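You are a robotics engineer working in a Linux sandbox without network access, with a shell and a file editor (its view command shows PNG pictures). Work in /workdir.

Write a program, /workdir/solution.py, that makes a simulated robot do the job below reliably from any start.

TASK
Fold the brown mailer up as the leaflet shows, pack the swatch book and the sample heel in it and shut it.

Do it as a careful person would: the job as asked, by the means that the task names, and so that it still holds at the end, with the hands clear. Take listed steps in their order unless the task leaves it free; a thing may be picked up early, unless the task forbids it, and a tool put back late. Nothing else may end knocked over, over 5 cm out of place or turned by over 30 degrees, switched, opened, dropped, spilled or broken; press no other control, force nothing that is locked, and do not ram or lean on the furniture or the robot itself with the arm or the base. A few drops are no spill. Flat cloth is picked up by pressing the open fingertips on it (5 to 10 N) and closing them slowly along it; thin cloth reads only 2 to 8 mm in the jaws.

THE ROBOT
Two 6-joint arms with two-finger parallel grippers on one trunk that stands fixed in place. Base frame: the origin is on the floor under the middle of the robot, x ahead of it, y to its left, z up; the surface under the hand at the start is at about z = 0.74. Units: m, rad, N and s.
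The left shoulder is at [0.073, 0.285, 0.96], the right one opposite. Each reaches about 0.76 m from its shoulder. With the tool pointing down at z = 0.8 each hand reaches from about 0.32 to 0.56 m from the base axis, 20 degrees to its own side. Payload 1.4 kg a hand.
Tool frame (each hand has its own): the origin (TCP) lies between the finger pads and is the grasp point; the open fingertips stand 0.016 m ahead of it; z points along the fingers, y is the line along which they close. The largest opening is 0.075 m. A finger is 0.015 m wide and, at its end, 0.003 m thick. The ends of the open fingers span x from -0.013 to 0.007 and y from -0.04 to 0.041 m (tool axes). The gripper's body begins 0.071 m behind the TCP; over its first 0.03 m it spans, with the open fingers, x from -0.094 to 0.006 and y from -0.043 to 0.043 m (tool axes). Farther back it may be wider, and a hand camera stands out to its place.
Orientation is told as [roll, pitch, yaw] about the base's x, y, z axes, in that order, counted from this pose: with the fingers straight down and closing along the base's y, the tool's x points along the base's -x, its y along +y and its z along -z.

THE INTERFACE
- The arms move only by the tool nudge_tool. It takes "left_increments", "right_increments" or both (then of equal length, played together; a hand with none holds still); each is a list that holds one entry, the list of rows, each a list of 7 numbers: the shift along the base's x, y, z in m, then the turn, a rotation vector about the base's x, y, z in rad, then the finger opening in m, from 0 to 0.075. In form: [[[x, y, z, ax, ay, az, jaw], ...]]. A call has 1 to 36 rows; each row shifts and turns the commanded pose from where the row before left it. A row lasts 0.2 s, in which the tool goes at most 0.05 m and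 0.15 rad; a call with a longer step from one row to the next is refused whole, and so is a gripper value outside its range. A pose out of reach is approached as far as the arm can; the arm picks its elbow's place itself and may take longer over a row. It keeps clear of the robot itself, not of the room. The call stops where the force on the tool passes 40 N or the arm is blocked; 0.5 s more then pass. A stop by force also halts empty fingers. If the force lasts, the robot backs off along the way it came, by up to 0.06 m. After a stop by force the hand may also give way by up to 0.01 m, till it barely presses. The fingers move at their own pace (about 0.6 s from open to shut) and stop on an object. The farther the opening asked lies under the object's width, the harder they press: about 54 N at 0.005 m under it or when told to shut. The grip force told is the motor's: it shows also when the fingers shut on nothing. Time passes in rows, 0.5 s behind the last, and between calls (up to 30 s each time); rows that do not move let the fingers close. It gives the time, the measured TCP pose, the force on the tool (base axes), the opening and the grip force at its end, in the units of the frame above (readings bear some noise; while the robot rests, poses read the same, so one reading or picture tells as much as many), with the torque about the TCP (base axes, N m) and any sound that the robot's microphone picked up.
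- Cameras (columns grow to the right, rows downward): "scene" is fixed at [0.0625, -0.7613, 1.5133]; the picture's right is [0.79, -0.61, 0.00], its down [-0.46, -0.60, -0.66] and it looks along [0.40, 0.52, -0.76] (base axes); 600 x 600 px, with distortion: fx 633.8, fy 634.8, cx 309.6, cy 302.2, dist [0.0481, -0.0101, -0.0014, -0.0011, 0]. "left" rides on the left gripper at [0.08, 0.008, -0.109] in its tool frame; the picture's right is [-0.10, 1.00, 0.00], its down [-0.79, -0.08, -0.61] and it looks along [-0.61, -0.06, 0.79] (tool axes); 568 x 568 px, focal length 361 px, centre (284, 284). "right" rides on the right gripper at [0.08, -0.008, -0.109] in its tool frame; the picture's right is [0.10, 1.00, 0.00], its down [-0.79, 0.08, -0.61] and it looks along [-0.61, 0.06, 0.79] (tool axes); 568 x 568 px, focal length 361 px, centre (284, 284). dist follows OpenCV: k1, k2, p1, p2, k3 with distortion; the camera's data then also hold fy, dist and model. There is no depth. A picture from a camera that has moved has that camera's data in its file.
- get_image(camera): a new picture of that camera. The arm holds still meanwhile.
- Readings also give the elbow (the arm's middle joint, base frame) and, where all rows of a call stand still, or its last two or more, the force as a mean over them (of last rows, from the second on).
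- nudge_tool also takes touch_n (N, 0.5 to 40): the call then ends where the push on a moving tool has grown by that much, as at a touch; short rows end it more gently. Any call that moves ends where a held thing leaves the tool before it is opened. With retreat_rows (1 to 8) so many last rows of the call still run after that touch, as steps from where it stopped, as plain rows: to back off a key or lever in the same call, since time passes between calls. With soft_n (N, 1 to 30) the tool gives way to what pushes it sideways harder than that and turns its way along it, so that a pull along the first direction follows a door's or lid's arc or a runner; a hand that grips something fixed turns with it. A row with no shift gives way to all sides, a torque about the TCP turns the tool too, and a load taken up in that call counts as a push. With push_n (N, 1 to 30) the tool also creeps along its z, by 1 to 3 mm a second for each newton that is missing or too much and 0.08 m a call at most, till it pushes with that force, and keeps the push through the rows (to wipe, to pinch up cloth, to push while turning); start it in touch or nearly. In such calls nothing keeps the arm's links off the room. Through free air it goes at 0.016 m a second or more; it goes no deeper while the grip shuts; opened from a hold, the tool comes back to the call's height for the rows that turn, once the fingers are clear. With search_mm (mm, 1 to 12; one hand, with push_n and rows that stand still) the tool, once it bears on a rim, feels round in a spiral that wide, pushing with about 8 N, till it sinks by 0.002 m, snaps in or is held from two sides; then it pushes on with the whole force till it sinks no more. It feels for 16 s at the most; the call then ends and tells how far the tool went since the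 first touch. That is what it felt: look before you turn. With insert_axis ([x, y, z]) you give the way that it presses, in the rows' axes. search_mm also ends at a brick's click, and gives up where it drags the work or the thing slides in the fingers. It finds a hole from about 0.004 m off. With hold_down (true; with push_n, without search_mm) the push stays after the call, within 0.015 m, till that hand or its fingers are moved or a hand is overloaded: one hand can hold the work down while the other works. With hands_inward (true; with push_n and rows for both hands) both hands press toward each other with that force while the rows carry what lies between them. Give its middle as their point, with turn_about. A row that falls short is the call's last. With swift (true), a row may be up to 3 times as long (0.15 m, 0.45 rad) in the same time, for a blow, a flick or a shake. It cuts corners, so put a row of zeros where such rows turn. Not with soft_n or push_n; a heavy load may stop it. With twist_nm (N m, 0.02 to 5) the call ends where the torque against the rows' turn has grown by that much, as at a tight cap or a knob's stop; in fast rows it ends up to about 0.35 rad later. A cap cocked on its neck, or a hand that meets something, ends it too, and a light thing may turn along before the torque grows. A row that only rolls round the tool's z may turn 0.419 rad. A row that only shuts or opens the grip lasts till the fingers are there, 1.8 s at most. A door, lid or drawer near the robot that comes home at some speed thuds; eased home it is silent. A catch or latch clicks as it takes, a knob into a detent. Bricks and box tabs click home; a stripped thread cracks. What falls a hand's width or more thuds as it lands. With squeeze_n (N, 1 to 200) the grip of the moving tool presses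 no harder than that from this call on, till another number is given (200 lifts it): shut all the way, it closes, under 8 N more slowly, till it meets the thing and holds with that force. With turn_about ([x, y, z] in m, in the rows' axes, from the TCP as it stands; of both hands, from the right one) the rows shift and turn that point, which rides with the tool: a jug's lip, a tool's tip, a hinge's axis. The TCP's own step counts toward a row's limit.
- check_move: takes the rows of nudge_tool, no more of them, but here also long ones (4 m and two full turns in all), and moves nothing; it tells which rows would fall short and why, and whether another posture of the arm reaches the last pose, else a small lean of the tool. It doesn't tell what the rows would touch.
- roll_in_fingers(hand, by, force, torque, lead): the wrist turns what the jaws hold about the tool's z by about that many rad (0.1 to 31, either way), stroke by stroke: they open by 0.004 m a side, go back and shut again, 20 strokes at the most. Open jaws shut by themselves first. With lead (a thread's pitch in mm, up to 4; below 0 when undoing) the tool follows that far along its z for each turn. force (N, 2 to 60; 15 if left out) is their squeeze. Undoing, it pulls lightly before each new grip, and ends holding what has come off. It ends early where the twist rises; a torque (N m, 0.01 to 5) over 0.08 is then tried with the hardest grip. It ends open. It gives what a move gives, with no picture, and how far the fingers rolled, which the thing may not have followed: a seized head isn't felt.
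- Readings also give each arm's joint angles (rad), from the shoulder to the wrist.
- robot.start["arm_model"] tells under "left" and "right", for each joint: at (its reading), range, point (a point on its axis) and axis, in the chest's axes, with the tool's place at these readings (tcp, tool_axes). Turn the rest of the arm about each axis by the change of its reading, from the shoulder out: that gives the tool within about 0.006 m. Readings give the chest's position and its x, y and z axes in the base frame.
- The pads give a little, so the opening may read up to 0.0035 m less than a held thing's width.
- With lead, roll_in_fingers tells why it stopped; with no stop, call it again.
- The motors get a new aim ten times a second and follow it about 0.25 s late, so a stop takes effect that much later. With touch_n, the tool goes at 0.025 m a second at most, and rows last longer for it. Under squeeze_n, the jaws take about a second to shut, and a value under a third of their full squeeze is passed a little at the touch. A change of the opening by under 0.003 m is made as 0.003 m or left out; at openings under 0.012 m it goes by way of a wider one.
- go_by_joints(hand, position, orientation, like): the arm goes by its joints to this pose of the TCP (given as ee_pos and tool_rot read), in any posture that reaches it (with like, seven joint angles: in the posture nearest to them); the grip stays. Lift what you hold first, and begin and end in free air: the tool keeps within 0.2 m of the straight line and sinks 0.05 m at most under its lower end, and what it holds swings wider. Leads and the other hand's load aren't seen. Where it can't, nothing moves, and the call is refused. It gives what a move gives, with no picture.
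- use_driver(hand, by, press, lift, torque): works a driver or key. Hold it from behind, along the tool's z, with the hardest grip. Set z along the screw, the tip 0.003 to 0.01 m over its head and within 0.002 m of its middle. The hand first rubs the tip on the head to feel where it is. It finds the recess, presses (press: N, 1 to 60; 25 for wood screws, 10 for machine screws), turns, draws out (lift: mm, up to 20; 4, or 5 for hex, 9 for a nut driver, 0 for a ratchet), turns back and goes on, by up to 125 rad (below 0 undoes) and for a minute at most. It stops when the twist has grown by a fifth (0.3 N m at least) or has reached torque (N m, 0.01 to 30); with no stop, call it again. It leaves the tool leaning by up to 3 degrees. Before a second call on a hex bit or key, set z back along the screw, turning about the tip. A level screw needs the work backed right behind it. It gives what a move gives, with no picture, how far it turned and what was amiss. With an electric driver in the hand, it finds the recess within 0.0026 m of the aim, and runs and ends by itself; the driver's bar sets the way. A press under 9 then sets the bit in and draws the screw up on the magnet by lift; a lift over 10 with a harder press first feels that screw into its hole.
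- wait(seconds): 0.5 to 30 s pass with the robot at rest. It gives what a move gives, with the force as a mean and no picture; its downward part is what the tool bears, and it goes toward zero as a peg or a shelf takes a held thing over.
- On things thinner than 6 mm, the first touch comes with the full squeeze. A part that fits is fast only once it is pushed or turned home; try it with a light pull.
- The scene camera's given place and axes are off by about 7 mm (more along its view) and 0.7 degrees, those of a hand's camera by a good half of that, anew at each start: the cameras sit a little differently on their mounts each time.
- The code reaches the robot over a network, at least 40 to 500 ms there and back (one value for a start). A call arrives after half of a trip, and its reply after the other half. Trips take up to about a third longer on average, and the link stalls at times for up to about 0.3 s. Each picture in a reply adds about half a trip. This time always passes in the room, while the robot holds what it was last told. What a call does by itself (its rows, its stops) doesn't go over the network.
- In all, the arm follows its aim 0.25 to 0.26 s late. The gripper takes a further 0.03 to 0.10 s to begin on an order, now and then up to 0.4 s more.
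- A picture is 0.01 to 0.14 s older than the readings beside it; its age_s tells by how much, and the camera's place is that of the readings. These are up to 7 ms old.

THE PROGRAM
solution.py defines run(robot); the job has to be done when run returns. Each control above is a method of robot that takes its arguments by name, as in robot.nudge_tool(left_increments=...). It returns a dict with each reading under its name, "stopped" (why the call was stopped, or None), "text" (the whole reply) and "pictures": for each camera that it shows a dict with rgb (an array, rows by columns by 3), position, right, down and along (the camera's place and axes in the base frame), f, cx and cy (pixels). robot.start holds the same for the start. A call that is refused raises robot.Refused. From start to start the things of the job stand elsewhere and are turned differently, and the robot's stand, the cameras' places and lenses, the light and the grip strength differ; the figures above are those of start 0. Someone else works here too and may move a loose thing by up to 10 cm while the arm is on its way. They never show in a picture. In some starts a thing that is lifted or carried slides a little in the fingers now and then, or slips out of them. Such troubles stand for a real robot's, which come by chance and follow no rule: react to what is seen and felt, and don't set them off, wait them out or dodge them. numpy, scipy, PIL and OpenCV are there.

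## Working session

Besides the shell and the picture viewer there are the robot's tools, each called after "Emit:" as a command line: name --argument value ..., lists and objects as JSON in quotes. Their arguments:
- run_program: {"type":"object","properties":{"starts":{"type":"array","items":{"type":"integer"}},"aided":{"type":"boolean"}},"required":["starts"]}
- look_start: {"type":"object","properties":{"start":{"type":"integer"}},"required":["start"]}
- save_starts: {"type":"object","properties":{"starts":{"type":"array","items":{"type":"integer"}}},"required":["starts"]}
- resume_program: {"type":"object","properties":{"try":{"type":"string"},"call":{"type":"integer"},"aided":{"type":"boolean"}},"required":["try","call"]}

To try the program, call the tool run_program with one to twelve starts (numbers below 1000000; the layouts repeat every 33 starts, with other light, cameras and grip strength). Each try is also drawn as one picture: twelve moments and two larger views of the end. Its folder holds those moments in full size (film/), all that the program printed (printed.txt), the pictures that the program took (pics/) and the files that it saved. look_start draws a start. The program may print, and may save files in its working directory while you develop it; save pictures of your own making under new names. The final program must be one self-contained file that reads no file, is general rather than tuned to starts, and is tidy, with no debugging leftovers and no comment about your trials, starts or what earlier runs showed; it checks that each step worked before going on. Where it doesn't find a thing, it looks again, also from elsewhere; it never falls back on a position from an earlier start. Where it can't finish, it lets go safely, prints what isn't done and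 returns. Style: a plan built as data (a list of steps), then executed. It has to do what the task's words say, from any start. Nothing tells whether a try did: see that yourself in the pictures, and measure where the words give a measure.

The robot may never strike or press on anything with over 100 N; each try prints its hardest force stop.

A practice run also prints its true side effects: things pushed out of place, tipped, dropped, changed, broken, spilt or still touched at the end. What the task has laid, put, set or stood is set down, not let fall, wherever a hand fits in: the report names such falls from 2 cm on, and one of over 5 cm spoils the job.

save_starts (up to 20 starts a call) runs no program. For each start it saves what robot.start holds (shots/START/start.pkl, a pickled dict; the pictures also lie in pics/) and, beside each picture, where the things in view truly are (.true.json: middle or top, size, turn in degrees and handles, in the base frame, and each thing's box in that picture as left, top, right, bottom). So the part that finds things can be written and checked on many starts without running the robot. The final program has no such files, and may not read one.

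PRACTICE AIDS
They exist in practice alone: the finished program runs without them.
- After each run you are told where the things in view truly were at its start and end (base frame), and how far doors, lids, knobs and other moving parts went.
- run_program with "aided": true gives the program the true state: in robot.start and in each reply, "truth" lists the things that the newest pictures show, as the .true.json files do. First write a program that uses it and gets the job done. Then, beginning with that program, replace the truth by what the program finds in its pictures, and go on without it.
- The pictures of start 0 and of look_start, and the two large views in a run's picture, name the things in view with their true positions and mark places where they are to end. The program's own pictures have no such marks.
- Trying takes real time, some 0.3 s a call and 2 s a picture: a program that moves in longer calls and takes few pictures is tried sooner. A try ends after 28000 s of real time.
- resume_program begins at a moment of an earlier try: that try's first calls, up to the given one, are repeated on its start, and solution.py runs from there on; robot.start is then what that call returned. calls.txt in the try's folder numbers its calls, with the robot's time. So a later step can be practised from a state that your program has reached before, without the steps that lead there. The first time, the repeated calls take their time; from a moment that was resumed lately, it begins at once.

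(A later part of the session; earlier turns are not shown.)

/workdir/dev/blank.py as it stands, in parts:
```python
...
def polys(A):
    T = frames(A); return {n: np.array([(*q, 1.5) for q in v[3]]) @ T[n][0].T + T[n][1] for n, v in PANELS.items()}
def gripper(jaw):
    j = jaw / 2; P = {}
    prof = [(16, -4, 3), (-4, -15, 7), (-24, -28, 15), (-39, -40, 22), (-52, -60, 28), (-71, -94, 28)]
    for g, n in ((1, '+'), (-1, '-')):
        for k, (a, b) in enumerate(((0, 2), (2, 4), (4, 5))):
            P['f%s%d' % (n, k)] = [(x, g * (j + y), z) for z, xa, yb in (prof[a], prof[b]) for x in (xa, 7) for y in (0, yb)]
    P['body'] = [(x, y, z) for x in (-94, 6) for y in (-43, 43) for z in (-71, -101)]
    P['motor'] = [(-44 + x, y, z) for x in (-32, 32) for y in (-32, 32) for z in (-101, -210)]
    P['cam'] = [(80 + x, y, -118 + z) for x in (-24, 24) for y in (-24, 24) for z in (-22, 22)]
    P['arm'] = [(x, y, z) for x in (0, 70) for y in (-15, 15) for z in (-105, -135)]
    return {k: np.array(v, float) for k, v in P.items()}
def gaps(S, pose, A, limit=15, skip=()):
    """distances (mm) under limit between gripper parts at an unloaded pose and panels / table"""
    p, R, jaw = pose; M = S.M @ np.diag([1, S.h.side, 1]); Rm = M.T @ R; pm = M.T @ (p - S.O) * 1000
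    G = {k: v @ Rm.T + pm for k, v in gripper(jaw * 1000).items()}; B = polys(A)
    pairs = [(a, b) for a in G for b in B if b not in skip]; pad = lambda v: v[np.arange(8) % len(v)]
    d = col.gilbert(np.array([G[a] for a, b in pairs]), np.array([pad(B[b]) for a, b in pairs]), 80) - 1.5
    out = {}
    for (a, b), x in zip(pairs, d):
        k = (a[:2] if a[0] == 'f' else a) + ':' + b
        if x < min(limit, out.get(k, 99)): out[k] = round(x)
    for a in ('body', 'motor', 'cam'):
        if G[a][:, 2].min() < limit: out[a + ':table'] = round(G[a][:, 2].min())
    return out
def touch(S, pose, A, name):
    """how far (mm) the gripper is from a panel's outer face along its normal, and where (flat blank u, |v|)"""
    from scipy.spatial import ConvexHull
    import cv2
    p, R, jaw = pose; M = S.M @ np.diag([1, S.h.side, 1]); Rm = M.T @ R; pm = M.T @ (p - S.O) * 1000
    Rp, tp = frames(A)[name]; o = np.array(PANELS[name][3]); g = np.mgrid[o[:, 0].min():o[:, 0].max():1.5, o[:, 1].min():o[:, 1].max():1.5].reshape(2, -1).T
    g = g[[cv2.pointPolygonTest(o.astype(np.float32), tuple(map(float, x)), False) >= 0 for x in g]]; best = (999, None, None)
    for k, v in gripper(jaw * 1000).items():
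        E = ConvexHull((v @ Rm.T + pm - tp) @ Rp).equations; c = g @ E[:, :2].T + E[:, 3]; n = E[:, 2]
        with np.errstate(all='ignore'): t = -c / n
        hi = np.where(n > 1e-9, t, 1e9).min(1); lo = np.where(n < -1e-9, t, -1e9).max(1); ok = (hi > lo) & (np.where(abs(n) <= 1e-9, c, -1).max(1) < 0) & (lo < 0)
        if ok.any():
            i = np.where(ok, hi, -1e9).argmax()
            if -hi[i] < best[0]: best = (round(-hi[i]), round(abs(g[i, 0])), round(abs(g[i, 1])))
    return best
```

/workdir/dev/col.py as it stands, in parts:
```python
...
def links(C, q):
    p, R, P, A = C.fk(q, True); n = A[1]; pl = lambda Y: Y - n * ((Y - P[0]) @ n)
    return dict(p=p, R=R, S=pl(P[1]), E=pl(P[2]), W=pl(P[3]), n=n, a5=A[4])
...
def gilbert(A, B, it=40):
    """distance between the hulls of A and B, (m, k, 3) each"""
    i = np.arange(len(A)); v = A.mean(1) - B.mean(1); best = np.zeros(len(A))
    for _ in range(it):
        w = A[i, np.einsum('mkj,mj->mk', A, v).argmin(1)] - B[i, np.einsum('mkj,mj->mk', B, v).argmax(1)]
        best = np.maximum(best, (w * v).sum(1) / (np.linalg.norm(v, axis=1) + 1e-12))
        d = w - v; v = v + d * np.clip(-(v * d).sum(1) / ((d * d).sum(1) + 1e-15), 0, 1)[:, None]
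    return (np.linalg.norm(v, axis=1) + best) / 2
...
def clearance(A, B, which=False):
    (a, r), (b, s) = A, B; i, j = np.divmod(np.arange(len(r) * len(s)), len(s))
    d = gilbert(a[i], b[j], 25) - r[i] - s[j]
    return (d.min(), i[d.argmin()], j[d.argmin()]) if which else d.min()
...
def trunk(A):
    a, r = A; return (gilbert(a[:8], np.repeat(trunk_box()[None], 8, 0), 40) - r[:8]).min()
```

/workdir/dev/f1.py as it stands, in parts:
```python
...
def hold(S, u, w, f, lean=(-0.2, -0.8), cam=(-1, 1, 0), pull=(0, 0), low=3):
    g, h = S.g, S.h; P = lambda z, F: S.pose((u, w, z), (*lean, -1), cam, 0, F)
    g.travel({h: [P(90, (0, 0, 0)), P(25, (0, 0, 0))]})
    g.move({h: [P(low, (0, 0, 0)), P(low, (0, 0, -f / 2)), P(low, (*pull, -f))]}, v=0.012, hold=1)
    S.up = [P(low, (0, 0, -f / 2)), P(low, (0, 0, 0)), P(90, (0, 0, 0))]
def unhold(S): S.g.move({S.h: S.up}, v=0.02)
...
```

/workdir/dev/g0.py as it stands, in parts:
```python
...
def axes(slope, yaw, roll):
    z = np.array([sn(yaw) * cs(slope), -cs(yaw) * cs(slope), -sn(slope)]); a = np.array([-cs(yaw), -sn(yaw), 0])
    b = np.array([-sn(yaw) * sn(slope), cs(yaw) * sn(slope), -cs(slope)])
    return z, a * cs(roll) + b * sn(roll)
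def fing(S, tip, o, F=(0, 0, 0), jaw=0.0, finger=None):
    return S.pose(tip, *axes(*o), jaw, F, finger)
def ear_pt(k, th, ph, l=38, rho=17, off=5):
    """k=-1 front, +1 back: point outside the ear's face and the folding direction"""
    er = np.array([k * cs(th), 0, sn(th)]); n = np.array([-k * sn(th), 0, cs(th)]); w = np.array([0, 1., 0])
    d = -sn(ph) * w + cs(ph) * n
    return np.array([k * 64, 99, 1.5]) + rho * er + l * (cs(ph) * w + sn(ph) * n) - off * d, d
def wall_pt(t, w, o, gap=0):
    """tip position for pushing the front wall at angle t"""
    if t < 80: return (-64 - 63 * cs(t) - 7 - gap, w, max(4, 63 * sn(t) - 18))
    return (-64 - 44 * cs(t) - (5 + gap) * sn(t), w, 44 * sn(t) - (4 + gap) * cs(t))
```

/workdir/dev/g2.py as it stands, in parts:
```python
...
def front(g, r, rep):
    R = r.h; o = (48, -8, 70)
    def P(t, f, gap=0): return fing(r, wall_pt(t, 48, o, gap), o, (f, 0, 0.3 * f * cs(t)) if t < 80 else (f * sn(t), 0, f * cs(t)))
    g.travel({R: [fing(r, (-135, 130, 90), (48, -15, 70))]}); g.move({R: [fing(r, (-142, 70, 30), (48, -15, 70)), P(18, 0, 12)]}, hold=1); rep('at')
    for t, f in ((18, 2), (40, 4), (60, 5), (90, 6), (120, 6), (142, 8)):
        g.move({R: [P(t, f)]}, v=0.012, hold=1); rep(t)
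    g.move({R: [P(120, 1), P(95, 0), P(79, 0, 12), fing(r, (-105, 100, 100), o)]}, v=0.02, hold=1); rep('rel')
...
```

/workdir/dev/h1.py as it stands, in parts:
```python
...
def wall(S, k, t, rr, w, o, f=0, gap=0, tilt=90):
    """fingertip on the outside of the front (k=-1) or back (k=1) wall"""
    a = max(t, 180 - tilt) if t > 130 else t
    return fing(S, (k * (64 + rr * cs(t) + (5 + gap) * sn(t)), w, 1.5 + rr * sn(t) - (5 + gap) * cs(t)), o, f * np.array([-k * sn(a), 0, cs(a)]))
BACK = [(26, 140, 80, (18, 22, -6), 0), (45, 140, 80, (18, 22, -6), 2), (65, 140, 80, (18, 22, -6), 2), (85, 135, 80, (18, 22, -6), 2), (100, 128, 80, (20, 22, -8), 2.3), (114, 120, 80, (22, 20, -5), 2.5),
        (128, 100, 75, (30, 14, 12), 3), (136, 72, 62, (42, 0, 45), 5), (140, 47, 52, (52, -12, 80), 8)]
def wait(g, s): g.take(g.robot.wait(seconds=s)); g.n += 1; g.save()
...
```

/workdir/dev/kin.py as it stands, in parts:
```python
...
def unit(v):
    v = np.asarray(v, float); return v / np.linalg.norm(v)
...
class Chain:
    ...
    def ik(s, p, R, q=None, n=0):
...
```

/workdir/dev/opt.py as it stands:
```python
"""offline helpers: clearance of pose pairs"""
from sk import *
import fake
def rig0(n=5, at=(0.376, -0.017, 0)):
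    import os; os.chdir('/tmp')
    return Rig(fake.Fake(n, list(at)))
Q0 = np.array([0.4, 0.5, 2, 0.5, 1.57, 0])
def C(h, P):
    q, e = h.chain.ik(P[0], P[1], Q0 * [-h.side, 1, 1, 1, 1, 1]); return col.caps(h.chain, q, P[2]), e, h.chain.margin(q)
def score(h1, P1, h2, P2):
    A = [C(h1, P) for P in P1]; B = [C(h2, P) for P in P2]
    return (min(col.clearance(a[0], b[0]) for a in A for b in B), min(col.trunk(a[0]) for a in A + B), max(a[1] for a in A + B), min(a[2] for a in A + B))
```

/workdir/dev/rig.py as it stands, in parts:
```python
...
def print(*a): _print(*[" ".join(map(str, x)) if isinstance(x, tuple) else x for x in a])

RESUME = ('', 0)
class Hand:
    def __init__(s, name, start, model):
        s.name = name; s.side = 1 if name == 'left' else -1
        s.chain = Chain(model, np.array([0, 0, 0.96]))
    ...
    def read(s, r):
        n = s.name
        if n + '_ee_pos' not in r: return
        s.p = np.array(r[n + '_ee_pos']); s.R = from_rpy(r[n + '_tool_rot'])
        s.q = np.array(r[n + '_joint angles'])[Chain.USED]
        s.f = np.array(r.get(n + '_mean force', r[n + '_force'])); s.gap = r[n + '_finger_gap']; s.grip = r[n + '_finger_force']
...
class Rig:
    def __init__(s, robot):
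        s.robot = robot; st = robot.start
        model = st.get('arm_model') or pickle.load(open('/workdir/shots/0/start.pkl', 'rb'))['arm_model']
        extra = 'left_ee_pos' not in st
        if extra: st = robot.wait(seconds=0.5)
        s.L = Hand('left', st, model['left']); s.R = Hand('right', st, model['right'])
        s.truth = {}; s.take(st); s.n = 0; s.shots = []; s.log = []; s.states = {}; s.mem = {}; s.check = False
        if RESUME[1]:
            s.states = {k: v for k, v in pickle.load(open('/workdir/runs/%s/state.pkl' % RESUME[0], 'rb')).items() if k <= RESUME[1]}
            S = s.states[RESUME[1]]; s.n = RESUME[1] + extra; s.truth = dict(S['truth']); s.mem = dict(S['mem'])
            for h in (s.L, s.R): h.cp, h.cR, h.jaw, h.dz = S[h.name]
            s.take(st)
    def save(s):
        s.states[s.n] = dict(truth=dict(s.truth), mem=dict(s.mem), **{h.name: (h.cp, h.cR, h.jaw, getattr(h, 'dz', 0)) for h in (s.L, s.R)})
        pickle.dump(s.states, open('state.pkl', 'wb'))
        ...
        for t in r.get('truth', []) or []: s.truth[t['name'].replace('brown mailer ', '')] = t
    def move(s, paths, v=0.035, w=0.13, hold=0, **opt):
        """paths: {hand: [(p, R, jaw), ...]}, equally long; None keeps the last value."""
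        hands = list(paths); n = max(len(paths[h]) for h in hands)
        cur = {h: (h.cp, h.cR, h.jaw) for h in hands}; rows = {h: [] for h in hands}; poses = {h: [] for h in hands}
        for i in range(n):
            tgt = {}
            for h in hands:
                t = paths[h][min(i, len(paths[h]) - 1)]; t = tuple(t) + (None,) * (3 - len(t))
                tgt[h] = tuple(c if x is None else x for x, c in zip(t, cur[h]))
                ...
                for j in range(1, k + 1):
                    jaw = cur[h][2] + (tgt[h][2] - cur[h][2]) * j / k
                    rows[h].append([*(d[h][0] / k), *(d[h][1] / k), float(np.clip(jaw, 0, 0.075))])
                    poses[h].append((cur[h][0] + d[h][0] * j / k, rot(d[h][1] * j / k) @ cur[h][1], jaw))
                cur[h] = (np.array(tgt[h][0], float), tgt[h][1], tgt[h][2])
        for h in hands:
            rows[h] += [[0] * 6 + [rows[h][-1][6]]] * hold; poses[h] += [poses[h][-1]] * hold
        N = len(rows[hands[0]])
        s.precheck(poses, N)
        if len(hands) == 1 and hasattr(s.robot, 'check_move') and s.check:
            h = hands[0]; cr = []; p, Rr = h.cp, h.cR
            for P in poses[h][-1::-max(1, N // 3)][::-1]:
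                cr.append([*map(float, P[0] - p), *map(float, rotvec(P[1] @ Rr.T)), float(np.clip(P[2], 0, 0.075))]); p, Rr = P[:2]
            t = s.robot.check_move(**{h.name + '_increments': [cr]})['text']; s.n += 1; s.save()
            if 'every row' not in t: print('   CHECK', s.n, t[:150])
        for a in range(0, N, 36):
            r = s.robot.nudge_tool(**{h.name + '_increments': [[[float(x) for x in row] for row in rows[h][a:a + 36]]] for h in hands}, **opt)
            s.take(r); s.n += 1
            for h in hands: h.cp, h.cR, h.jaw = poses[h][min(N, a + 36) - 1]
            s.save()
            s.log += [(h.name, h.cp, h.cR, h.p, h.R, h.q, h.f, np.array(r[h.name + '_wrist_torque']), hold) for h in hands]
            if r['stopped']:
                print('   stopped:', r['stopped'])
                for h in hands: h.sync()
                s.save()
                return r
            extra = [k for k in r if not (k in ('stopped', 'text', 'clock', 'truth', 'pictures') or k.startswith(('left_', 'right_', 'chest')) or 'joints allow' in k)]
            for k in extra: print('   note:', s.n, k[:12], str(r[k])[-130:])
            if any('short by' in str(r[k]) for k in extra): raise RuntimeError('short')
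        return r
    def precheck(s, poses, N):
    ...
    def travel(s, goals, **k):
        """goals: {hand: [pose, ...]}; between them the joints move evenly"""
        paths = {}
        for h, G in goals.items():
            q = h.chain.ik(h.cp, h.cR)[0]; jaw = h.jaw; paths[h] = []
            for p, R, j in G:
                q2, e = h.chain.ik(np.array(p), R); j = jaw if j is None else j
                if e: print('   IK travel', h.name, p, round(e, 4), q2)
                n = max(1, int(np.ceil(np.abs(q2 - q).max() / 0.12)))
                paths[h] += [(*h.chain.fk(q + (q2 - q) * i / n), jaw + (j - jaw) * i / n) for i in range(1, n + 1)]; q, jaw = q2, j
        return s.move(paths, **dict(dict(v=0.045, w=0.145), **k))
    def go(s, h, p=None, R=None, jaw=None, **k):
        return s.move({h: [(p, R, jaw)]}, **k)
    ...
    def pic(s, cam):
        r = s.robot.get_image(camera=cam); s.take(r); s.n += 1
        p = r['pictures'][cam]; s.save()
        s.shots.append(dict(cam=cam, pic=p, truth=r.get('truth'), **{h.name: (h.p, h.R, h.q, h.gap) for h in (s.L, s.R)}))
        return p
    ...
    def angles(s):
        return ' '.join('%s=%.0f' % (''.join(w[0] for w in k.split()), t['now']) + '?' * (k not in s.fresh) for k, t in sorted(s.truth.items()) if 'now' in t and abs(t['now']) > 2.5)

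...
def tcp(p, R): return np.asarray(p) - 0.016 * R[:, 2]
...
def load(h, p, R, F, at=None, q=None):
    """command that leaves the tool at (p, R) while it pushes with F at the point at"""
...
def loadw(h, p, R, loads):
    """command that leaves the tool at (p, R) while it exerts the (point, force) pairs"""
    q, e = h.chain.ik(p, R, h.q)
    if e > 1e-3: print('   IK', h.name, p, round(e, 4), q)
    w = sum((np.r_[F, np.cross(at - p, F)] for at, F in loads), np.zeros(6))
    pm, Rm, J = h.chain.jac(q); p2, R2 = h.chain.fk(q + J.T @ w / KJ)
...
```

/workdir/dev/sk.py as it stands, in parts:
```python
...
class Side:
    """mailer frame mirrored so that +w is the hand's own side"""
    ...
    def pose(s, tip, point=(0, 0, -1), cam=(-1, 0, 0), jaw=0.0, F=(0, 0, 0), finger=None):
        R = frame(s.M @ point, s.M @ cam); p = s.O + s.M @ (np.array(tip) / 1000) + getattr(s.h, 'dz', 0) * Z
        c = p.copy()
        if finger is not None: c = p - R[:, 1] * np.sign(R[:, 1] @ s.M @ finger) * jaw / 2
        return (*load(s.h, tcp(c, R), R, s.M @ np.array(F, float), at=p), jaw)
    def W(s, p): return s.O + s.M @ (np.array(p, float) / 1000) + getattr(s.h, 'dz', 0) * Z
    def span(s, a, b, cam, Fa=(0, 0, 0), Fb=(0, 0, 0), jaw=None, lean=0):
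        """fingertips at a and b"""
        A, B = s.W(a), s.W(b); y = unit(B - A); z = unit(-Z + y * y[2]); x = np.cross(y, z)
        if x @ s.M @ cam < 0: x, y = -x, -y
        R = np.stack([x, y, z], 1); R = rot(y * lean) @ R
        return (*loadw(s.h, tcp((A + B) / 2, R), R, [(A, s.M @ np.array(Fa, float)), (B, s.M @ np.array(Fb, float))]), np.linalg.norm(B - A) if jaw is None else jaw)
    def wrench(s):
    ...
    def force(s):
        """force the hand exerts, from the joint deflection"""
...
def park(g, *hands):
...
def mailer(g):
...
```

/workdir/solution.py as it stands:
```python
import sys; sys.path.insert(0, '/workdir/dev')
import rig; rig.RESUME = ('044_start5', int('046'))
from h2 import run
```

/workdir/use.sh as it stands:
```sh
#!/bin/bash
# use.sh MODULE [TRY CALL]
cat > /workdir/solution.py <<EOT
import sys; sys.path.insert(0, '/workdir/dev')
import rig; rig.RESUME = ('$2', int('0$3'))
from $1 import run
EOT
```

View /workdir/pics/m.png

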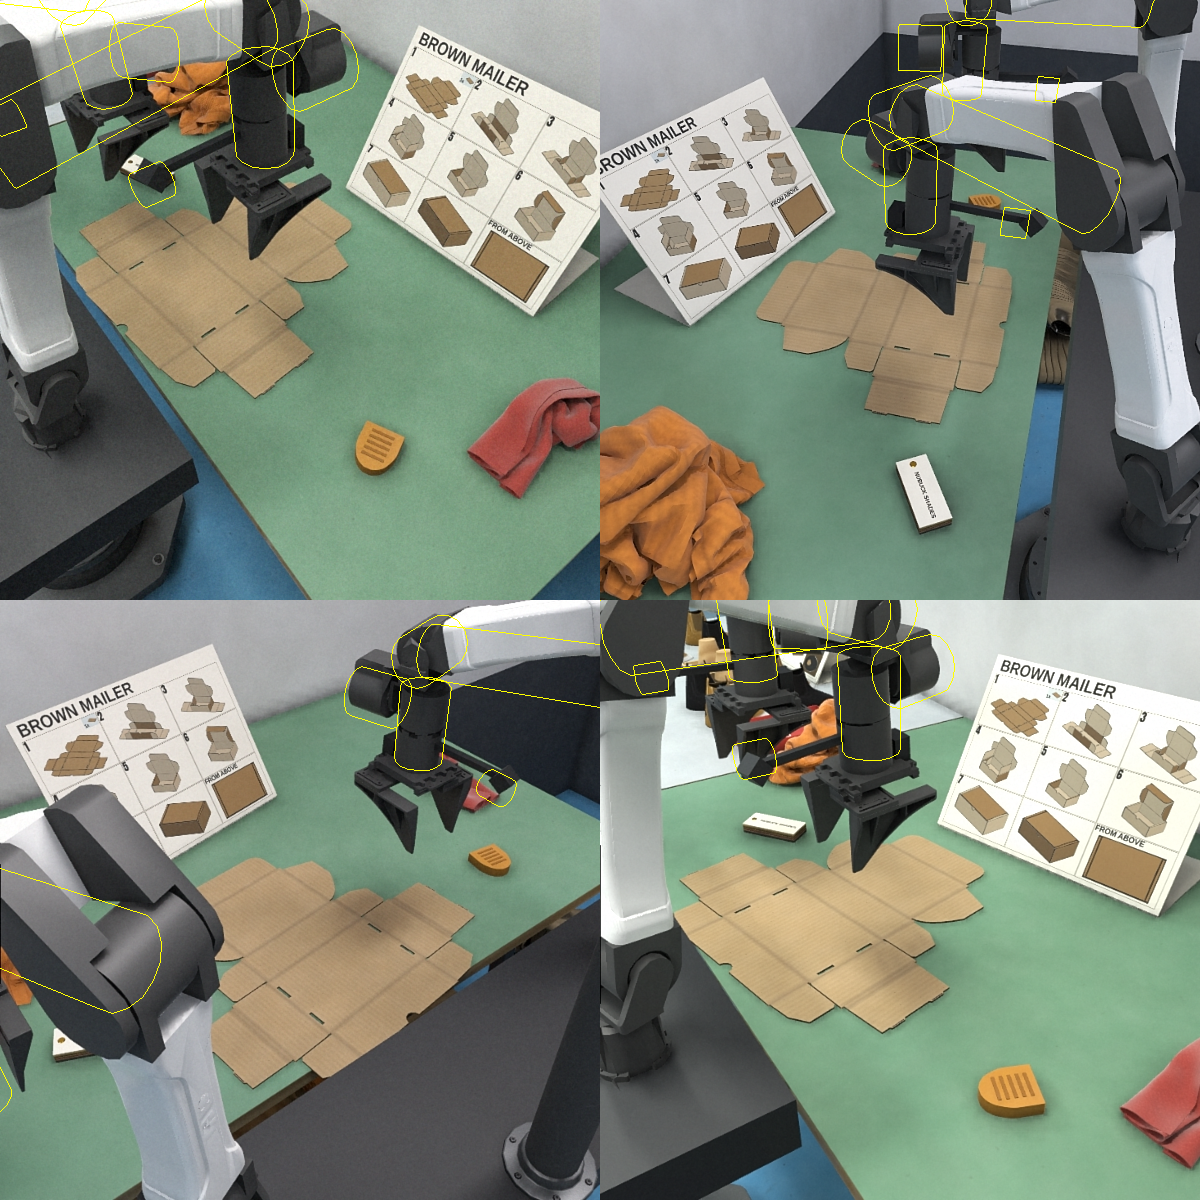

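```bash
cd /workdir
python3 - <<'E'
s=open('/workdir/dev/blank.py').read()
a=s.index("    P['body'] ="); b=s.index("def touch")
s=s[:a]+'''    P['body'] = [(x, y, z) for x in (-94, 6) for y in (-43, 43) for z in (-71, -101)]
    P['motor'] = [(-44 + x, y, z) for x in (-42, 29) for y in (-29, 29) for z in (-101, -196)]
    P['cam'] = [(88 + x, y, -118 + z) for x in (-19, 19) for y in (-22, 22) for z in (-19, 19)]
    P['arm'] = [(x, y, z) for x in (-20, 80) for y in (-8, 8) for z in (-112, -138)]
    if a5 is not None:
        n = np.cross(a5, [0, 0, 1]); c = np.array([-44, 0, -166.])
        P['j5'] = [c + a5 * l + n * y + np.array([0, 0, z]) for l in (30, 88) for y in (-30, 30) for z in (-30, 30)]
    return {k: np.array(v, float) for k, v in P.items()}
def gaps(S, pose, A, limit=15, skip=(), fingers=True):
    """distances (mm) under limit between gripper parts at an unloaded pose and panels / table"""
    p, R, jaw = getattr(pose, 'nom', pose); M = S.M @ np.diag([1, S.h.side, 1]); Rm = M.T @ R; pm = M.T @ (p - S.O) * 1000
    K = col.links(S.h.chain, S.h.chain.ik(p, R)[0]); c5 = p + R @ (-.044, 0, -.1663); a5 = K['a5'] * np.sign(K['a5'] @ np.cross(K['n'], K['W'] - c5)) * np.sign(K['n'][1])
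    G = {k: v @ Rm.T + pm for k, v in gripper(jaw * 1000, R.T @ a5).items() if fingers or k[0] != 'f'}; B = polys(A)
    box = lambda a, b: np.maximum(a.min(0) - b.max(0), b.min(0) - a.max(0)).max()
    pairs = [(a, b) for a in G for b in B if b not in skip and box(G[a], B[b]) < limit + 2]; pad = lambda v: v[np.arange(8) % len(v)]
    d = col.gilbert(np.array([G[a] for a, b in pairs]), np.array([pad(B[b]) for a, b in pairs]), 60) - 1.5 if pairs else []
    out = {}
    for (a, b), x in zip(pairs, d):
        k = (a[0] if a[0] == 'f' else a) + ':' + b
        if x < min(limit, out.get(k, 99)): out[k] = round(x)
    for a in ('body', 'motor', 'cam', 'j5'):
        if G[a][:, 2].min() < limit: out[a + ':table'] = round(G[a][:, 2].min())
    return out
NAMES = dict(front='front wall', back='back wall', lid='lid', flap='lid flap')
for n, w in (('L', 'left '), ('R', 'right ')):
    NAMES.update({'fear' + n: w + 'front ear', 'bear' + n: w + 'back ear', 'outer' + n: w + 'outer wall', 'top' + n: w + 'wall top', 'inner' + n: w + 'inner wall', 'wing' + n: w + 'lid wing'})
'''+s[b:]
s=s.replace("def gripper(jaw):","def gripper(jaw, a5=None):").replace("p, R, jaw = pose; M = S.M @ np.diag([1, S.h.side, 1]); Rm = M.T @ R; pm = M.T @ (p - S.O) * 1000\n    Rp","p, R, jaw = getattr(pose, 'nom', pose); M = S.M @ np.diag([1, S.h.side, 1]); Rm = M.T @ R; pm = M.T @ (p - S.O) * 1000\n    Rp")
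open('/workdir/dev/blank.py','w').write(s)
s=open('/workdir/dev/sk.py').read()
s=s.replace("        return (*load(s.h, tcp(c, R), R, s.M @ np.array(F, float), at=p), jaw)","        return Key((*load(s.h, tcp(c, R), R, s.M @ np.array(F, float), at=p), jaw), (tcp(c, R), R, jaw))")
s=s.replace("        return (*loadw(s.h, tcp((A + B) / 2, R), R, [(A, s.M @ np.array(Fa, float)), (B, s.M @ np.array(Fb, float))]), np.linalg.norm(B - A) if jaw is None else jaw)","        jaw = np.linalg.norm(B - A) if jaw is None else jaw\n        return Key((*loadw(s.h, tcp((A + B) / 2, R), R, [(A, s.M @ np.array(Fa, float)), (B, s.M @ np.array(Fb, float))]), jaw), (tcp((A + B) / 2, R), R, jaw))")
open('/workdir/dev/sk.py','w').write(s)
s=open('/workdir/dev/rig.py').read()
s=s.replace("RESUME = ('', 0)","""RESUME = ('', 0)
class Key(tuple):
    def __new__(c, t, nom):
        k = tuple.__new__(c, t); k.nom = nom; return k""")
s=s.replace("    def move(s, paths, v=0.035, w=0.13, hold=0, **opt):","""    def expect(s, at=None, **A):
        import blank
        if not s.fake: return
        if at: s.truth['brown mailer'].update(centre=[at[0], at[1], 0.741], yaw=-90)
        for k, n in blank.NAMES.items():
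            if k in A or k[:-1] in A: s.truth.setdefault(n, {})['now'] = A.get(k, A.get(k[:-1]))
    def near(s, paths, free):
        import blank, sk
        A = {k: s.truth[n]['now'] for k, n in blank.NAMES.items() if n in s.truth}; out = {}
        for h, P in paths.items():
            S = sk.Side(s, h); N = [getattr(k, 'nom', k) for k in P if len(k) == 3 and k[0] is not None and k[1] is not None]
            for k in N[::-max(1, len(N) // 10)]:
                for n, d in blank.gaps(S, (k[0], k[1], h.jaw if k[2] is None else k[2]), A, 10, fingers=free).items(): out[h.name[0] + ' ' + n] = min(d, out.get(h.name[0] + ' ' + n, 99))
        if out: print('   ## call', s.n + 1, out)
    def move(s, paths, v=0.035, w=0.13, hold=0, free=False, **opt):""")
s=s.replace("        s.precheck(poses, N)\n","        s.precheck(poses, N)\n        if s.fake or free: s.near(paths, free)\n")
s=s.replace("dict(dict(v=0.045, w=0.145), **k)","dict(dict(v=0.045, w=0.145, free=True), **k)")
s=s.replace("        s.robot = robot; st = robot.start","        s.robot = robot; st = robot.start; s.fake = type(robot).__name__ == 'Fake'")
s=s.replace("or k.startswith(('left_', 'right_', 'chest')) or","or k.startswith(('left_', 'right_', 'chest', 'stops so')) or")
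s=s.replace("                s.save()\n                return r","                s.save()\n                if 'touch_n' not in opt: raise RuntimeError('stopped')\n                return r")
open('/workdir/dev/rig.py','w').write(s)
E
grep -o "brown mailer [a-z ]*" shots/*/pics/*.true.json | cut -d: -f2 | sort | uniq -c
cat > dev/t20.py <<'E'
from opt import *
import rig; rig.print = lambda *a: None
from h1 import *
import blank, itertools
for x0 in (0.45,):
    g=rig0(at=(x0,0,0)); l,r=Side(g,g.L),Side(g,g.R)
    work={'front':[fing(r,wall_pt(t,48,0),(48,-8,70),F) for t,F in ((40,(4,0,1)),(60,(5,0,1)),(90,(6,0,0)))]+[wall(r,-1,150,46,52,(48,-8,70),15,tilt=28)],
      'ear':[fing(r,ear_pt(k,80,ph)[0],(48,-5,75) if k<0 else (45,35,-30),2*ear_pt(k,80,ph)[1]) for k in (1,-1) for ph in (90,160)],
      'strip':[r.pose((0,100,z),(0.5,0,-1),(-1,0,0),j) for z,j in ((28,0.02),(60,0.06))]}
    W={k:[C(g.R,P)[0] for P in v] for k,v in work.items()}
    A=dict(front=88,back=92,fear=0,bear=0); A2=dict(front=90,back=92,fear=90,bear=90); res=[]
    for u,w,lu,lw,cam in itertools.product((0,15,30),(20,40,60),(0.2,0.35,0.5),(0.3,0.5,0.7),((0,1,0),(-.5,1,0),(-1,1,0),(-1,0.4,0),(-1,0,0))):
        P=l.pose((u,w,3),(lu,-lw,-1),cam,0,(0,0,-22)); c,e,m=C(g.L,P)
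        if e or m<0.05: continue
        G={**blank.gaps(l,P,A,30,skip=('base',)),**blank.gaps(l,P,A2,30,skip=('base',))}; k=min(G,key=G.get) if G else ''
        if G and G[k]<8: continue
        cl=[round(1000*min(col.clearance(c,x) for x in v)) for v in W.values()]
        res.append((min(G.get(k,30),min(cl)+8),u,w,lu,lw,cam,k,G.get(k),cl,round(col.trunk(c)*1000),round(m,2)))
    for x in sorted(res,key=lambda x:-x[0])[:14]: print(str(x))
E
cd dev && time python3 t20.py
```

```text
     93 brown mailer back wall
     93 brown mailer front wall
     99 brown mailer inside
     75 brown mailer left back ear
     93 brown mailer left front ear
     84 brown mailer left inner wall
     36 brown mailer left lid wing
     90 brown mailer left outer wall
     78 brown mailer left wall top
     36 brown mailer lid
     72 brown mailer right back ear
     93 brown mailer right front ear
     87 brown mailer right inner wall
     33 brown mailer right lid wing
     93 brown mailer right outer wall
     81 brown mailer right wall top
     12 brown mailer tuck flap
(13, 30, 20, 0.5, 0.5, (0, 1, 0), 'body:front', 13, [7, 7, 19], 49, np.float64(1.09))
(13, 30, 20, 0.5, 0.7, (0, 1, 0), 'body:front', 13, [24, 23, 34], 45, np.float64(1.02))
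(11, 15, 20, 0.35, 0.5, (0, 1, 0), 'body:front', 11, [6, 5, 17], 59, np.float64(1.1))
(11, 30, 40, 0.5, 0.5, (0, 1, 0), 'body:fearL', 11, [23, 23, 33], 46, np.float64(1.05))
(10, 15, 20, 0.35, 0.7, (0, 1, 0), 'j5:lid', 10, [20, 21, 30], 54, np.float64(1.07))
(10, 15, 40, 0.35, 0.3, (0, 1, 0), 'body:front', 10, [3, 2, 12], 63, np.float64(1.12))
(10, 15, 40, 0.35, 0.5, (0, 1, 0), 'body:front', 10, [18, 20, 28], 56, np.float64(1.07))
(10, 30, 40, 0.5, 0.3, (0, 1, 0), 'body:front', 13, [2, 2, 14], 53, np.float64(1.1))
(9, 15, 60, 0.35, 0.3, (0, 1, 0), 'body:fearL', 9, [16, 15, 23], 60, np.float64(1.08))
(8, 30, 60, 0.5, 0.3, (0, 1, 0), 'body:fearL', 8, [19, 19, 31], 50, np.float64(1.07))
(7, 15, 20, 0.35, 0.3, (0, 1, 0), 'body:front', 10, [-1, 0, 1], 67, np.float64(1.12))
(7, 30, 20, 0.5, 0.3, (0, 1, 0), 'body:front', 12, [-1, 0, 2], 57, np.float64(1.12))
real	0m4.433s
user	0m4.489s
sys	0m0.041s
```

```bash
cd /workdir
sed -i "s/flap='lid flap'/flap='tuck flap'/" dev/blank.py
cat > dev/i1.py <<'E'
from h1 import *
def reporter(g, r):
    def rep(tag): print(tag, r.tip(), r.force(), g.angles(), mailer(g)[8:].split(' tilt')[0], g.n)
    return rep
def front3(g, r, rep):
    R = r.h; o = (48, -8, 70)
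    def P(t, f, gap=0): return fing(r, wall_pt(t, 48, o, gap), o, (f, 0, 0.3 * f * cs(t)) if t < 80 else (f * sn(t), 0, f * cs(t)))
    g.travel({R: [fing(r, (-135, 130, 90), (48, -15, 70))]}); g.move({R: [fing(r, (-142, 70, 40), (48, -15, 70))]}); g.move({R: [fing(r, (-143, 48, 9), o)]}, v=0.012, hold=1); rep('at')
    g.move({R: [P(t, f) for t, f in ((22, 2), (40, 4), (60, 5), (90, 6), (120, 6), (138, 7))]}, v=0.012, hold=4); rep('over')
    g.move({R: [P(120, 1), P(95, 0), P(79, 0, 12), fing(r, (-105, 100, 100), o)]}, v=0.02, hold=1); rep('rel')
def grip_key(S, th=90, jaw=0.0, f=0, up=0, F=(0, 0, 0)):
    d = np.array([cs(th), -0.55, -sn(th)])
    return S.pose(np.array([-64 - 20 * cs(th), 56, 20 * sn(th)]) - up * unit(d), d, (0, 1, 0), jaw, np.array([0, 0, -f]) + F)
def grip(g, h, th, to=None, f=18):
    S = Side(g, h); T = S if to is None else Side(g, h, to, 0)
    g.travel({h: [grip_key(S, 78, 0.06, up=110)]}); g.move({h: [grip_key(S, 78, 0.06, up=0)]}, v=0.015)
    g.move({h: [grip_key(S, 78, 0.02), grip_key(S, 78)]}, hold=3)
    g.move({h: [grip_key(T, th, 0, 1)]}, v=0.012); g.move({h: [grip_key(T, th, 0, f)]}, v=0.012, hold=1); return T
def ungrip(g, S, th):
    h = S.h; g.move({h: [grip_key(S, th)]}, v=0.012); g.move({h: [grip_key(S, th, 0.06)]}, hold=2); g.move({h: [grip_key(S, 80, 0.06, up=110)]}, v=0.025)
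def run(robot):
    g = Rig(robot); L, R = g.L, g.R; l, r = Side(g, L), Side(g, R); rep = reporter(g, r)
    g.go(R, *arc(r, 24, 140, 0))
    g.move({L: [(L.p + 0.002 * Z, L.R), (L.p + 0.09 * Z,)]}, v=0.02)
    hold(l, 0, 62, 22, lean=(0, -0.6), cam=(0, 1, 0))
    g.move({R: [arc(r, t, 140, 3) for t in (23, 35, 48, 60, 76, 88)]}, v=0.02, hold=4); rep('up')
    g.move({R: [arc(r, t, 140, 0) for t in (70, 55, 36)] + [arc(r, 34, 140, 0, w=180)]}, v=0.025); g.expect(back=41, front=18)
    g.travel({R: [fing(r, (30, 220, 130), (48, 0, 40))]})
    unhold(l); l = Side(g, L); hold(l, 30, 15, 24, lean=(0, -0.7), cam=(-1, 0, 0)); r = Side(g, R); rep = reporter(g, r)
    front3(g, r, rep); g.expect(front=72); g.travel({R: [fing(r, (30, 220, 130), (48, 0, 40))]})
    unhold(l); l = Side(g, L); hold(l, 20, 200, 26, lean=(0, -0.5), cam=(-1, 0.6, 0)); r = Side(g, R); rep = reporter(g, r); rep('held')
    g.travel({R: [arc(r, 26, 140, 0, w=180)]}); g.move({R: [arc(r, 26, 140, 0)] + [wall(r, 1, *k) for k in BACK[1:6]]}, v=0.015)
    g.move({R: [wall(r, 1, *k) for k in BACK[6:]]}, v=0.012, w=0.1, hold=1); rep(140)
    g.move({R: [wall(r, 1, 144, 46, 52, BACK[-1][3], 12, tilt=28)]}, v=0.01, hold=2); rep(144)
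    for k in range(3): wait(g, 6); rep('dwelt')
    g.move({R: [wall(r, 1, *k[:4], k[4] / 3) for k in BACK[:3:-1]] + [wall(r, 1, 80, 128, 80, (20, 22, -8)), wall(r, 1, 78, 128, 190, (20, 22, -8))]}, v=0.015, w=0.1, hold=1); g.expect(back=88)
    unhold(l); park(g, L, R); g.pic('right'); rep('free')
    l = grip(g, L, 85, (0.45, 0)); g.expect((0.45, 0), front=85); g.pic('left'); g.pic('scene'); print(L.gap, l.tip(), l.wrench()); rep('gripped')
E
cd dev && python3 fake.py i1 5 0.376 -0.007 1 2>&1 | grep -e '!!' -e '##' -e IK -e rror | cut -c1-220; cd ..; ./use.sh i1 044_start5 46
```

```text
   !! call 2 clear 0.153 trunk 0.052 {'left': (np.float64(0.0535), 5, array([0.63, 0.51, 0.92, 1.54, 1.57, 0.63]))}
   !! call 3 clear 0.068 trunk 0.066 {'left': (np.float64(0.0165), 0, array([0.63, 0.51, 0.95, 1.54, 1.56, 0.57]))}
   ## call 10 {'l body:back': 5, 'l body:lid': 1, 'l body:bearL': 7, 'l body:wingL': -1}
   ## call 17 {'l body:back': 5, 'l body:lid': 1, 'l body:bearL': 7, 'l body:wingL': -1}
   ## call 21 {'r body:wingR': 8}
   ## call 35 {'l j5:lid': 0, 'l j5:flap': -1, 'l j5:wingL': 7}
   ## call 36 {'l j5:lid': 0, 'l j5:flap': -1, 'l j5:wingL': 7}
```

```bash
cd /workdir/dev && sed -i 's/hold(l, 30, 15, 24/hold(l, 20, 15, 24/' i1.py && python3 fake.py i1 5 0.376 -0.007 1 2>&1 | tail -8 | cut -c1-200; cat > t21.py <<'E'
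from opt import *
from i1 import *
import blank
for x0 in (0.376,0.45):
  g=rig0(at=(x0,0,0)); l=Side(g,g.L)
  for th,up in ((78,110),(78,0),(85,0),(92,0)):
    P=grip_key(l,th,0,up=up); q=g.L.chain.ik(*P[:2])[0]; print(x0,th,up,q,str(blank.gaps(l,P,dict(front=th,back=90),45,skip=('base','front'))))
E
python3 t21.py
```

```text
dwelt [-35.4  79.8   0. ] [-0.1 -0.5 -1.5] bw=41 fw=72 0.376, -0.007, 0.741] yaw 1 24
dwelt [-35.4  79.8   0. ] [-0.1 -0.5 -1.5] bw=41 fw=72 0.376, -0.007, 0.741] yaw 1 25
dwelt [-35.4  79.8   0. ] [-0.1 -0.5 -1.5] bw=41 fw=72 0.376, -0.007, 0.741] yaw 1 26
free [-81.6 321.6 194. ] [-0. -0.  0.] bw=88 fw=72 0.376, -0.007, 0.741] yaw 1 31
   ## call 35 {'l j5:lid': 0, 'l j5:flap': -1, 'l j5:wingL': 7}
   ## call 36 {'l j5:lid': 0, 'l j5:flap': -1, 'l j5:wingL': 7}
0.0 [-122.4  102.6    0. ] [  8.6  -5.9 -22.5] [ 0.5   1.48 -0.05]
gripped [-81.6 321.6 194. ] [-0. -0.  0.] bw=88 fw=85 0.45, 0, 0.741] yaw 0 38
0.376 78 110 [ 0.6403 -0.1347  2.4632  0.3444  1.2895 -0.9169] {}
0.376 78 0 [ 0.7471  0.339   2.4366 -0.1276  1.3389 -0.819 ] {'f:fearL': 9, 'f:outerL': 42, 'body:fearL': 29, 'cam:fearL': 41}
0.376 85 0 [ 0.693   0.3812  2.324   0.0387  1.243  -0.8336] {'f:fearL': 9, 'f:outerL': 42, 'body:fearL': 29, 'cam:fearL': 41}
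0.376 92 0 [ 0.6446  0.4432  2.2022  0.2022  1.1554 -0.8548] {'f:fearL': 9, 'f:outerL': 42, 'body:fearL': 29, 'cam:fearL': 41, 'j5:lid': 34, 'j5:flap': 32}
0.45 78 110 [ 0.4923  0.1127  2.2128  0.3907  1.2254 -1.0572] {}
0.45 78 0 [ 0.6006  0.4946  2.1663  0.0226  1.2717 -0.9539] {'f:fearL': 9, 'f:outerL': 42, 'body:fearL': 29, 'cam:fearL': 41}
0.45 85 0 [ 0.563   0.5501  2.0302  0.2081  1.1953 -0.9624] {'f:fearL': 9, 'f:outerL': 42, 'body:fearL': 29, 'cam:fearL': 41}
0.45 92 0 [ 0.5291  0.6243  1.882   0.3926  1.1247 -0.9774] {'f:fearL': 9, 'f:outerL': 42, 'body:fearL': 29, 'cam:fearL': 41, 'j5:lid': 30, 'j5:flap': 29, 'j5:wingL': 36}
```

Emit:
resume_program --try "044_start5" --call 46 --aided true

```text
start 5: the program ran to its end; ended at 220 s after 38 calls; force stops 0; side effects: mailer front is still touched; picture: runs/058_start5/film.png
truly, at the start (base frame, m): brown mailer middle [0.395, -0.087, 0.741], turned -88.0 degrees; swatch book middle [0.324, 0.266, 0.748], turned 124.0 degrees; brown mailer inside top [0.399, -0.087, 0.743], turned -88.0 degrees; sample heel middle [0.369, -0.461, 0.748], turned 30.0 degrees; brown mailer left front ear middle [0.297, 0.039, 0.741], turned to -0.0 degrees (shut 90.0, open 0.0); brown mailer left wall top middle [0.39, 0.083, 0.741], turned to 0.0 degrees (shut 90.0, open 0.0); brown mailer left outer wall middle [0.391, 0.048, 0.741], turned to 0.0 degrees (shut 90.0, open 0.0); brown mailer left inner wall middle [0.389, 0.117, 0.741], turned to 0.0 degrees (shut 90.0, open 0.0); brown mailer right front ear middle [0.305, -0.218, 0.741], turned to -0.0 degrees (shut 90.0, open 0.0); brown mailer left back ear middle [0.485, 0.045, 0.741], turned to 0.0 degrees (shut 90.0, open 0.0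); brown mailer right outer wall middle [0.4, -0.222, 0.741], turned to 0.0 degrees (shut 90.0, open 0.0); brown mailer right wall top middle [0.401, -0.257, 0.741], turned to 0.0 degrees (shut 90.0, open 0.0); brown mailer right inner wall middle [0.402, -0.291, 0.741], turned to 0.0 degrees (shut 90.0, open 0.0); brown mailer front wall middle [0.3, -0.09, 0.741], turned to 0.0 degrees (shut 90.0, open 0.0); brown mailer right back ear middle [0.494, -0.212, 0.741], turned to 0.0 degrees (shut 90.0, open 0.0); brown mailer back wall middle [0.491, -0.084, 0.741], turned to -0.0 degrees (shut 90.0, open 0.0)
truly, at the end (base frame, m): brown mailer middle [0.443, -0.004, 0.742], turned -91.0 degrees; swatch book middle [0.335, 0.349, 0.748], turned 179.0 degrees; brown mailer inside top [0.447, -0.004, 0.743], turned -91.0 degrees; sample heel middle [0.369, -0.461, 0.748], turned 30.0 degrees; brown mailer left front ear middle [0.38, 0.126, 0.772], turned to -1.0 degrees (shut 90.0, open 0.0); brown mailer front wall middle [0.377, -0.002, 0.773], turned to 85.9 degrees (shut 90.0, open 0.0); brown mailer left outer wall middle [0.447, 0.131, 0.742], turned to 0.0 degrees (shut 90.0, open 0.0); brown mailer left wall top middle [0.448, 0.166, 0.742], turned to -0.2 degrees (shut 90.0, open 0.0); brown mailer back wall middle [0.51, -0.006, 0.773], turned to 85.5 degrees (shut 90.0, open 0.0); brown mailer left inner wall middle [0.448, 0.2, 0.742], turned to 0.2 degrees (shut 90.0, open 0.0); brown mailer left back ear middle [0.527, 0.118, 0.77], turned to -30.9 degrees (shut 90.0, open 0.0); brown mailer left lid wing middle [0.521, 0.109, 0.868], turned to 0.0 degrees (shut 90.0, open 0.0); brown mailer lid middle [0.518, -0.006, 0.867], turned to -0.5 degrees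 (shut 90.0, open 0.0); brown mailer right front ear middle [0.373, -0.131, 0.772], turned to -1.0 degrees (shut 90.0, open 0.0); brown mailer right outer wall middle [0.44, -0.139, 0.742], turned to 0.0 degrees (shut 90.0, open 0.0); brown mailer right back ear middle [0.521, -0.131, 0.77], turned to -31.0 degrees (shut 90.0, open 0.0)
truly, parts that move: brown mailer left front ear turns from 90 (shut) to 0 (open) degrees: -0 at the start, -4 to 1.3 on the way, -1 at the end; brown mailer left wall top turns from 90 (shut) to 0 (open) degrees: 0 at the start, -0.2 to 0.1 on the way, -0.2 at the end; brown mailer left outer wall turns from 90 (shut) to 0 (open) degrees: 0 at the start, 0 to 3.1 on the way, 0 at the end; brown mailer left inner wall turns from 90 (shut) to 0 (open) degrees: 0 at the start, 0 to 0.2 on the way, 0.2 at the end; brown mailer right front ear turns from 90 (shut) to 0 (open) degrees: -0 at the start, -4 to -0 on the way, -1 at the end; brown mailer left back ear turns from 90 (shut) to 0 (open) degrees: 0 at the start, -57.6 to 1.3 on the way, -30.9 at the end; brown mailer right outer wall turns from 90 (shut) to 0 (open) degrees: 0 at the start, 0 to 0 on the way, 0 at the end; brown mailer right wall top turns from 90 (shut) to 0 (open) degrees: 0 at the start, 0 to 0 on the way, -0 at the end
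up [ 79.9  85.3 129.4] [-4.3 -0.7  2.1] bw=80 fw=18 l=3 rlw=25 0.376, -0.009, 0.742] yaw 2 51
at [-142.4   47.3   10.8] [-0.1 -0.7 -1.7] bw=34 fw=18 rlw=16 0.376, -0.009, 0.741] yaw 2 59
   !! call 60 clear 0.000 trunk 0.007 {}
over [-33.1  50.1  34.4] [ 4.5 -1.3 -6.6] bw=34 fw=137 lfe=-4 rfe=-4 rlw=16 0.376, -0.009, 0.741] yaw 2 60
   !! call 61 clear 0.000 trunk 0.013 {}
rel [-106.9  100.4   97. ] [0.  1.1 2.2] bw=34 fw=72 rlw=16 0.376, -0.009, 0.741] yaw 2 61
held [ 27.4 220.  129.8] [ 0.3 -0.   0.2] bw=34 fw=72 rlw=16 0.376, -0.009, 0.742] yaw 2 65
140 [11.5 55.5 39.8] [-2.8 -1.6 -9.8] bw=142 fw=72 lbe=-11 rbe=-11 rlw=16 0.376, -0.009, 0.741] yaw 2 68
144 [ 8.6 55.9 35.5] [ -3.5  -1.5 -13.8] bw=145 fw=72 lbe=-19 rbe=-19 rlw=16 0.376, -0.009, 0.741] yaw 2 69
dwelt [ 6.4 56.  31.9] [ -3.5  -0.8 -12.3] bw=149 fw=72 lbe=-32 rbe=-32 rlw=16 0.376, -0.009, 0.741] yaw 2 70
dwelt [ 4.5 56.4 29.1] [ -3.4  -0.3 -11.2] bw=153 fw=72 lbe=-46 rbe=-46 rlw=15 0.376, -0.009, 0.741] yaw 2 71
dwelt [ 3.1 56.4 26.3] [-3.4  0.2 -9.9] bw=156 fw=69 lbe=-58 rbe=-58 rlw=12 0.376, -0.009, 0.741] yaw 2 72
free [-88.  318.5 184.9] [ 0.1 -0.1  2.7] bw=94? fw=68? lbe=-31 rbe=-31 rlw=14 0.376, -0.009, 0.742] yaw 2 77
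0.0025 [-74.3  56.7  17.5] [  0.5  -0.1 -18.2] [ 0.19 -0.03  0.12]
gripped [-87.8 318.2 184.8] [ 0.  -0.   2.8] bw=86 fw=86 lbe=-31 rbe=-31 rlw=14? 0.443, -0.004, 0.742] yaw -1 84
```

```bash
cd /workdir
cat > dev/i2.py <<'E'
from i1 import *
def ear2(g, r, k, rep, th=85, top=155):
    def P(ph, f, off=5, up=0):
        p, d = ear_pt(k, th, ph, off=off); t = np.clip(ph / 60, -0.3, 1)
        o = (48, -5, 75) if k < 0 else (45, 35 * t, -5 - 25 * max(t, 0))
        return fing(r, p - up * axes(*o)[0], o, f * d)
    a, o = (0, 45) if k < 0 else (-35, 22)
    g.travel({r.h: [P(a, 0, o, 90)]}); g.move({r.h: [P(a, 0, o, 30)]}); g.move({r.h: [P(a, 0, o, 8), P(a, 0, 22)]}, v=0.015, hold=1); rep('at')
    for A in (range(a, 46, 15), range(60, top + 1, 19)):
        g.move({r.h: [P(ph, 2.5 if ph < 50 else 2) for ph in A]}, v=0.012, hold=1); rep(A[-1])
    wait(g, 6); rep('dwelt')
    g.move({r.h: [P(125, 0), P(100, 0), P(80, 0, 12), P(80, 0, 12, 80)]}, v=0.02, hold=1); rep('rel')
def ears(g, b):
    r = Side(g, b); rep = reporter(g, r)
    ear2(g, r, -1, rep); g.expect(**{'fear' + b.name[0].upper(): 88})
    g.travel({b: [fing(r, (40, 230, 90), (45, 0, 0))]})
    ear2(g, r, 1, rep); g.expect(**{'bear' + b.name[0].upper(): 88}); park(g, b)
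def run(robot):
    g = Rig(robot); L, R = g.L, g.R; g.expect(front=86, back=86, bear=-31)
    if g.fake: g.go(L, *grip_key(Side(g, L), 85))
    ears(g, R); ungrip(g, Side(g, L, (0.445, -0.002), 0), 85); park(g, L); g.pic('right')
    grip(g, R, 85, (0.455, 0)); g.pic('right'); g.pic('scene'); ears(g, L); g.pic('scene')
E
cd dev && python3 fake.py i2 5 0.443 -0.004 -1 2>&1 | grep -e '!!' -e '##' -e IK -e rror | cut -c1-220; cd ..; ./use.sh i2 058_start5 84
```

```text
   ## call 6 {'r j5:wingR': 0}
   ## call 8 {'r j5:wingR': -1}
   IK right [ 0.5585 -0.1973  0.8299] 0.0327 [-0.0154  1.4604  0.2543  1.5359  0.8016 -0.1663]
   IK travel right [ 0.5585 -0.1973  0.8299] 0.0327 [-0.0154  1.4604  0.2543  1.5359  0.8016 -0.1663]
   IK right [ 0.5514 -0.1554  0.7875] 0.0274 [ 0.0598  1.5345  0.2543  1.4582  0.791  -0.0622]
   !! call 11 clear 0.111 trunk 0.059 {'right': (np.float64(0.0274), 1, array([ 0.06,  1.53,  0.25,  1.46,  0.79, -0.06]))}
   IK right [ 0.5489 -0.1401  0.7719] 0.0237 [ 0.0877  1.5628  0.2543  1.4024  0.7884 -0.023 ]
   IK right [ 0.5479 -0.1345  0.7663] 0.0226 [ 0.0979  1.5732  0.2543  1.3819  0.7877 -0.0087]
   !! call 12 clear 0.098 trunk 0.059 {'right': (np.float64(0.0254), 0, array([ 0.07,  1.55,  0.25,  1.43,  0.79, -0.04]))}
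   IK right [ 0.5339 -0.144   0.7675] 0.0088 [ 0.0828  1.5713  0.2543  1.3987  0.7888 -0.0298]
   !! call 13 clear 0.063 trunk 0.059 {'right': (np.float64(0.018), 0, array([ 0.09,  1.57,  0.25,  1.4 ,  0.79, -0.02]))}
   ## call 14 {'r body:wingR': 10}
   ## call 34 {'l j5:wingL': 0}
   ## call 36 {'l j5:wingL': -1}
   IK left [0.5651 0.1851 0.8299] 0.0422 [ 0.01    1.4626  0.2543  1.5359  0.8034 -0.1792]
   IK travel left [0.5651 0.1851 0.8299] 0.0422 [ 0.01    1.4626  0.2543  1.5359  0.8034 -0.1792]
   IK left [0.5567 0.1435 0.7875] 0.0382 [ 0.0838  1.5353  0.2543  1.4682  0.7922 -0.0774]
   !! call 39 clear 0.119 trunk 0.054 {'left': (np.float64(0.0382), 1, array([ 0.08,  1.54,  0.25,  1.47,  0.79, -0.08]))}
   IK left [0.5536 0.1283 0.7719] 0.0343 [ 0.1112  1.5629  0.2543  1.4135  0.7894 -0.039 ]
   IK left [0.5524 0.1227 0.7663] 0.0331 [ 0.1212  1.5731  0.2543  1.3934  0.7886 -0.025 ]
   !! call 40 clear 0.104 trunk 0.054 {'left': (np.float64(0.0361), 0, array([ 0.1 ,  1.55,  0.25,  1.44,  0.79, -0.06]))}
   IK left [0.5387 0.1327 0.7675] 0.0195 [ 0.1061  1.5713  0.2543  1.4102  0.7899 -0.0461]
   IK left [0.5307 0.1386 0.7682] 0.0115 [ 0.0969  1.5702  0.2543  1.4204  0.7908 -0.0591]
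   !! call 41 clear 0.066 trunk 0.054 {'left': (np.float64(0.0286), 0, array([ 0.12,  1.57,  0.25,  1.41,  0.79, -0.03]))}
   ## call 42 {'l body:wingL': 10}
```

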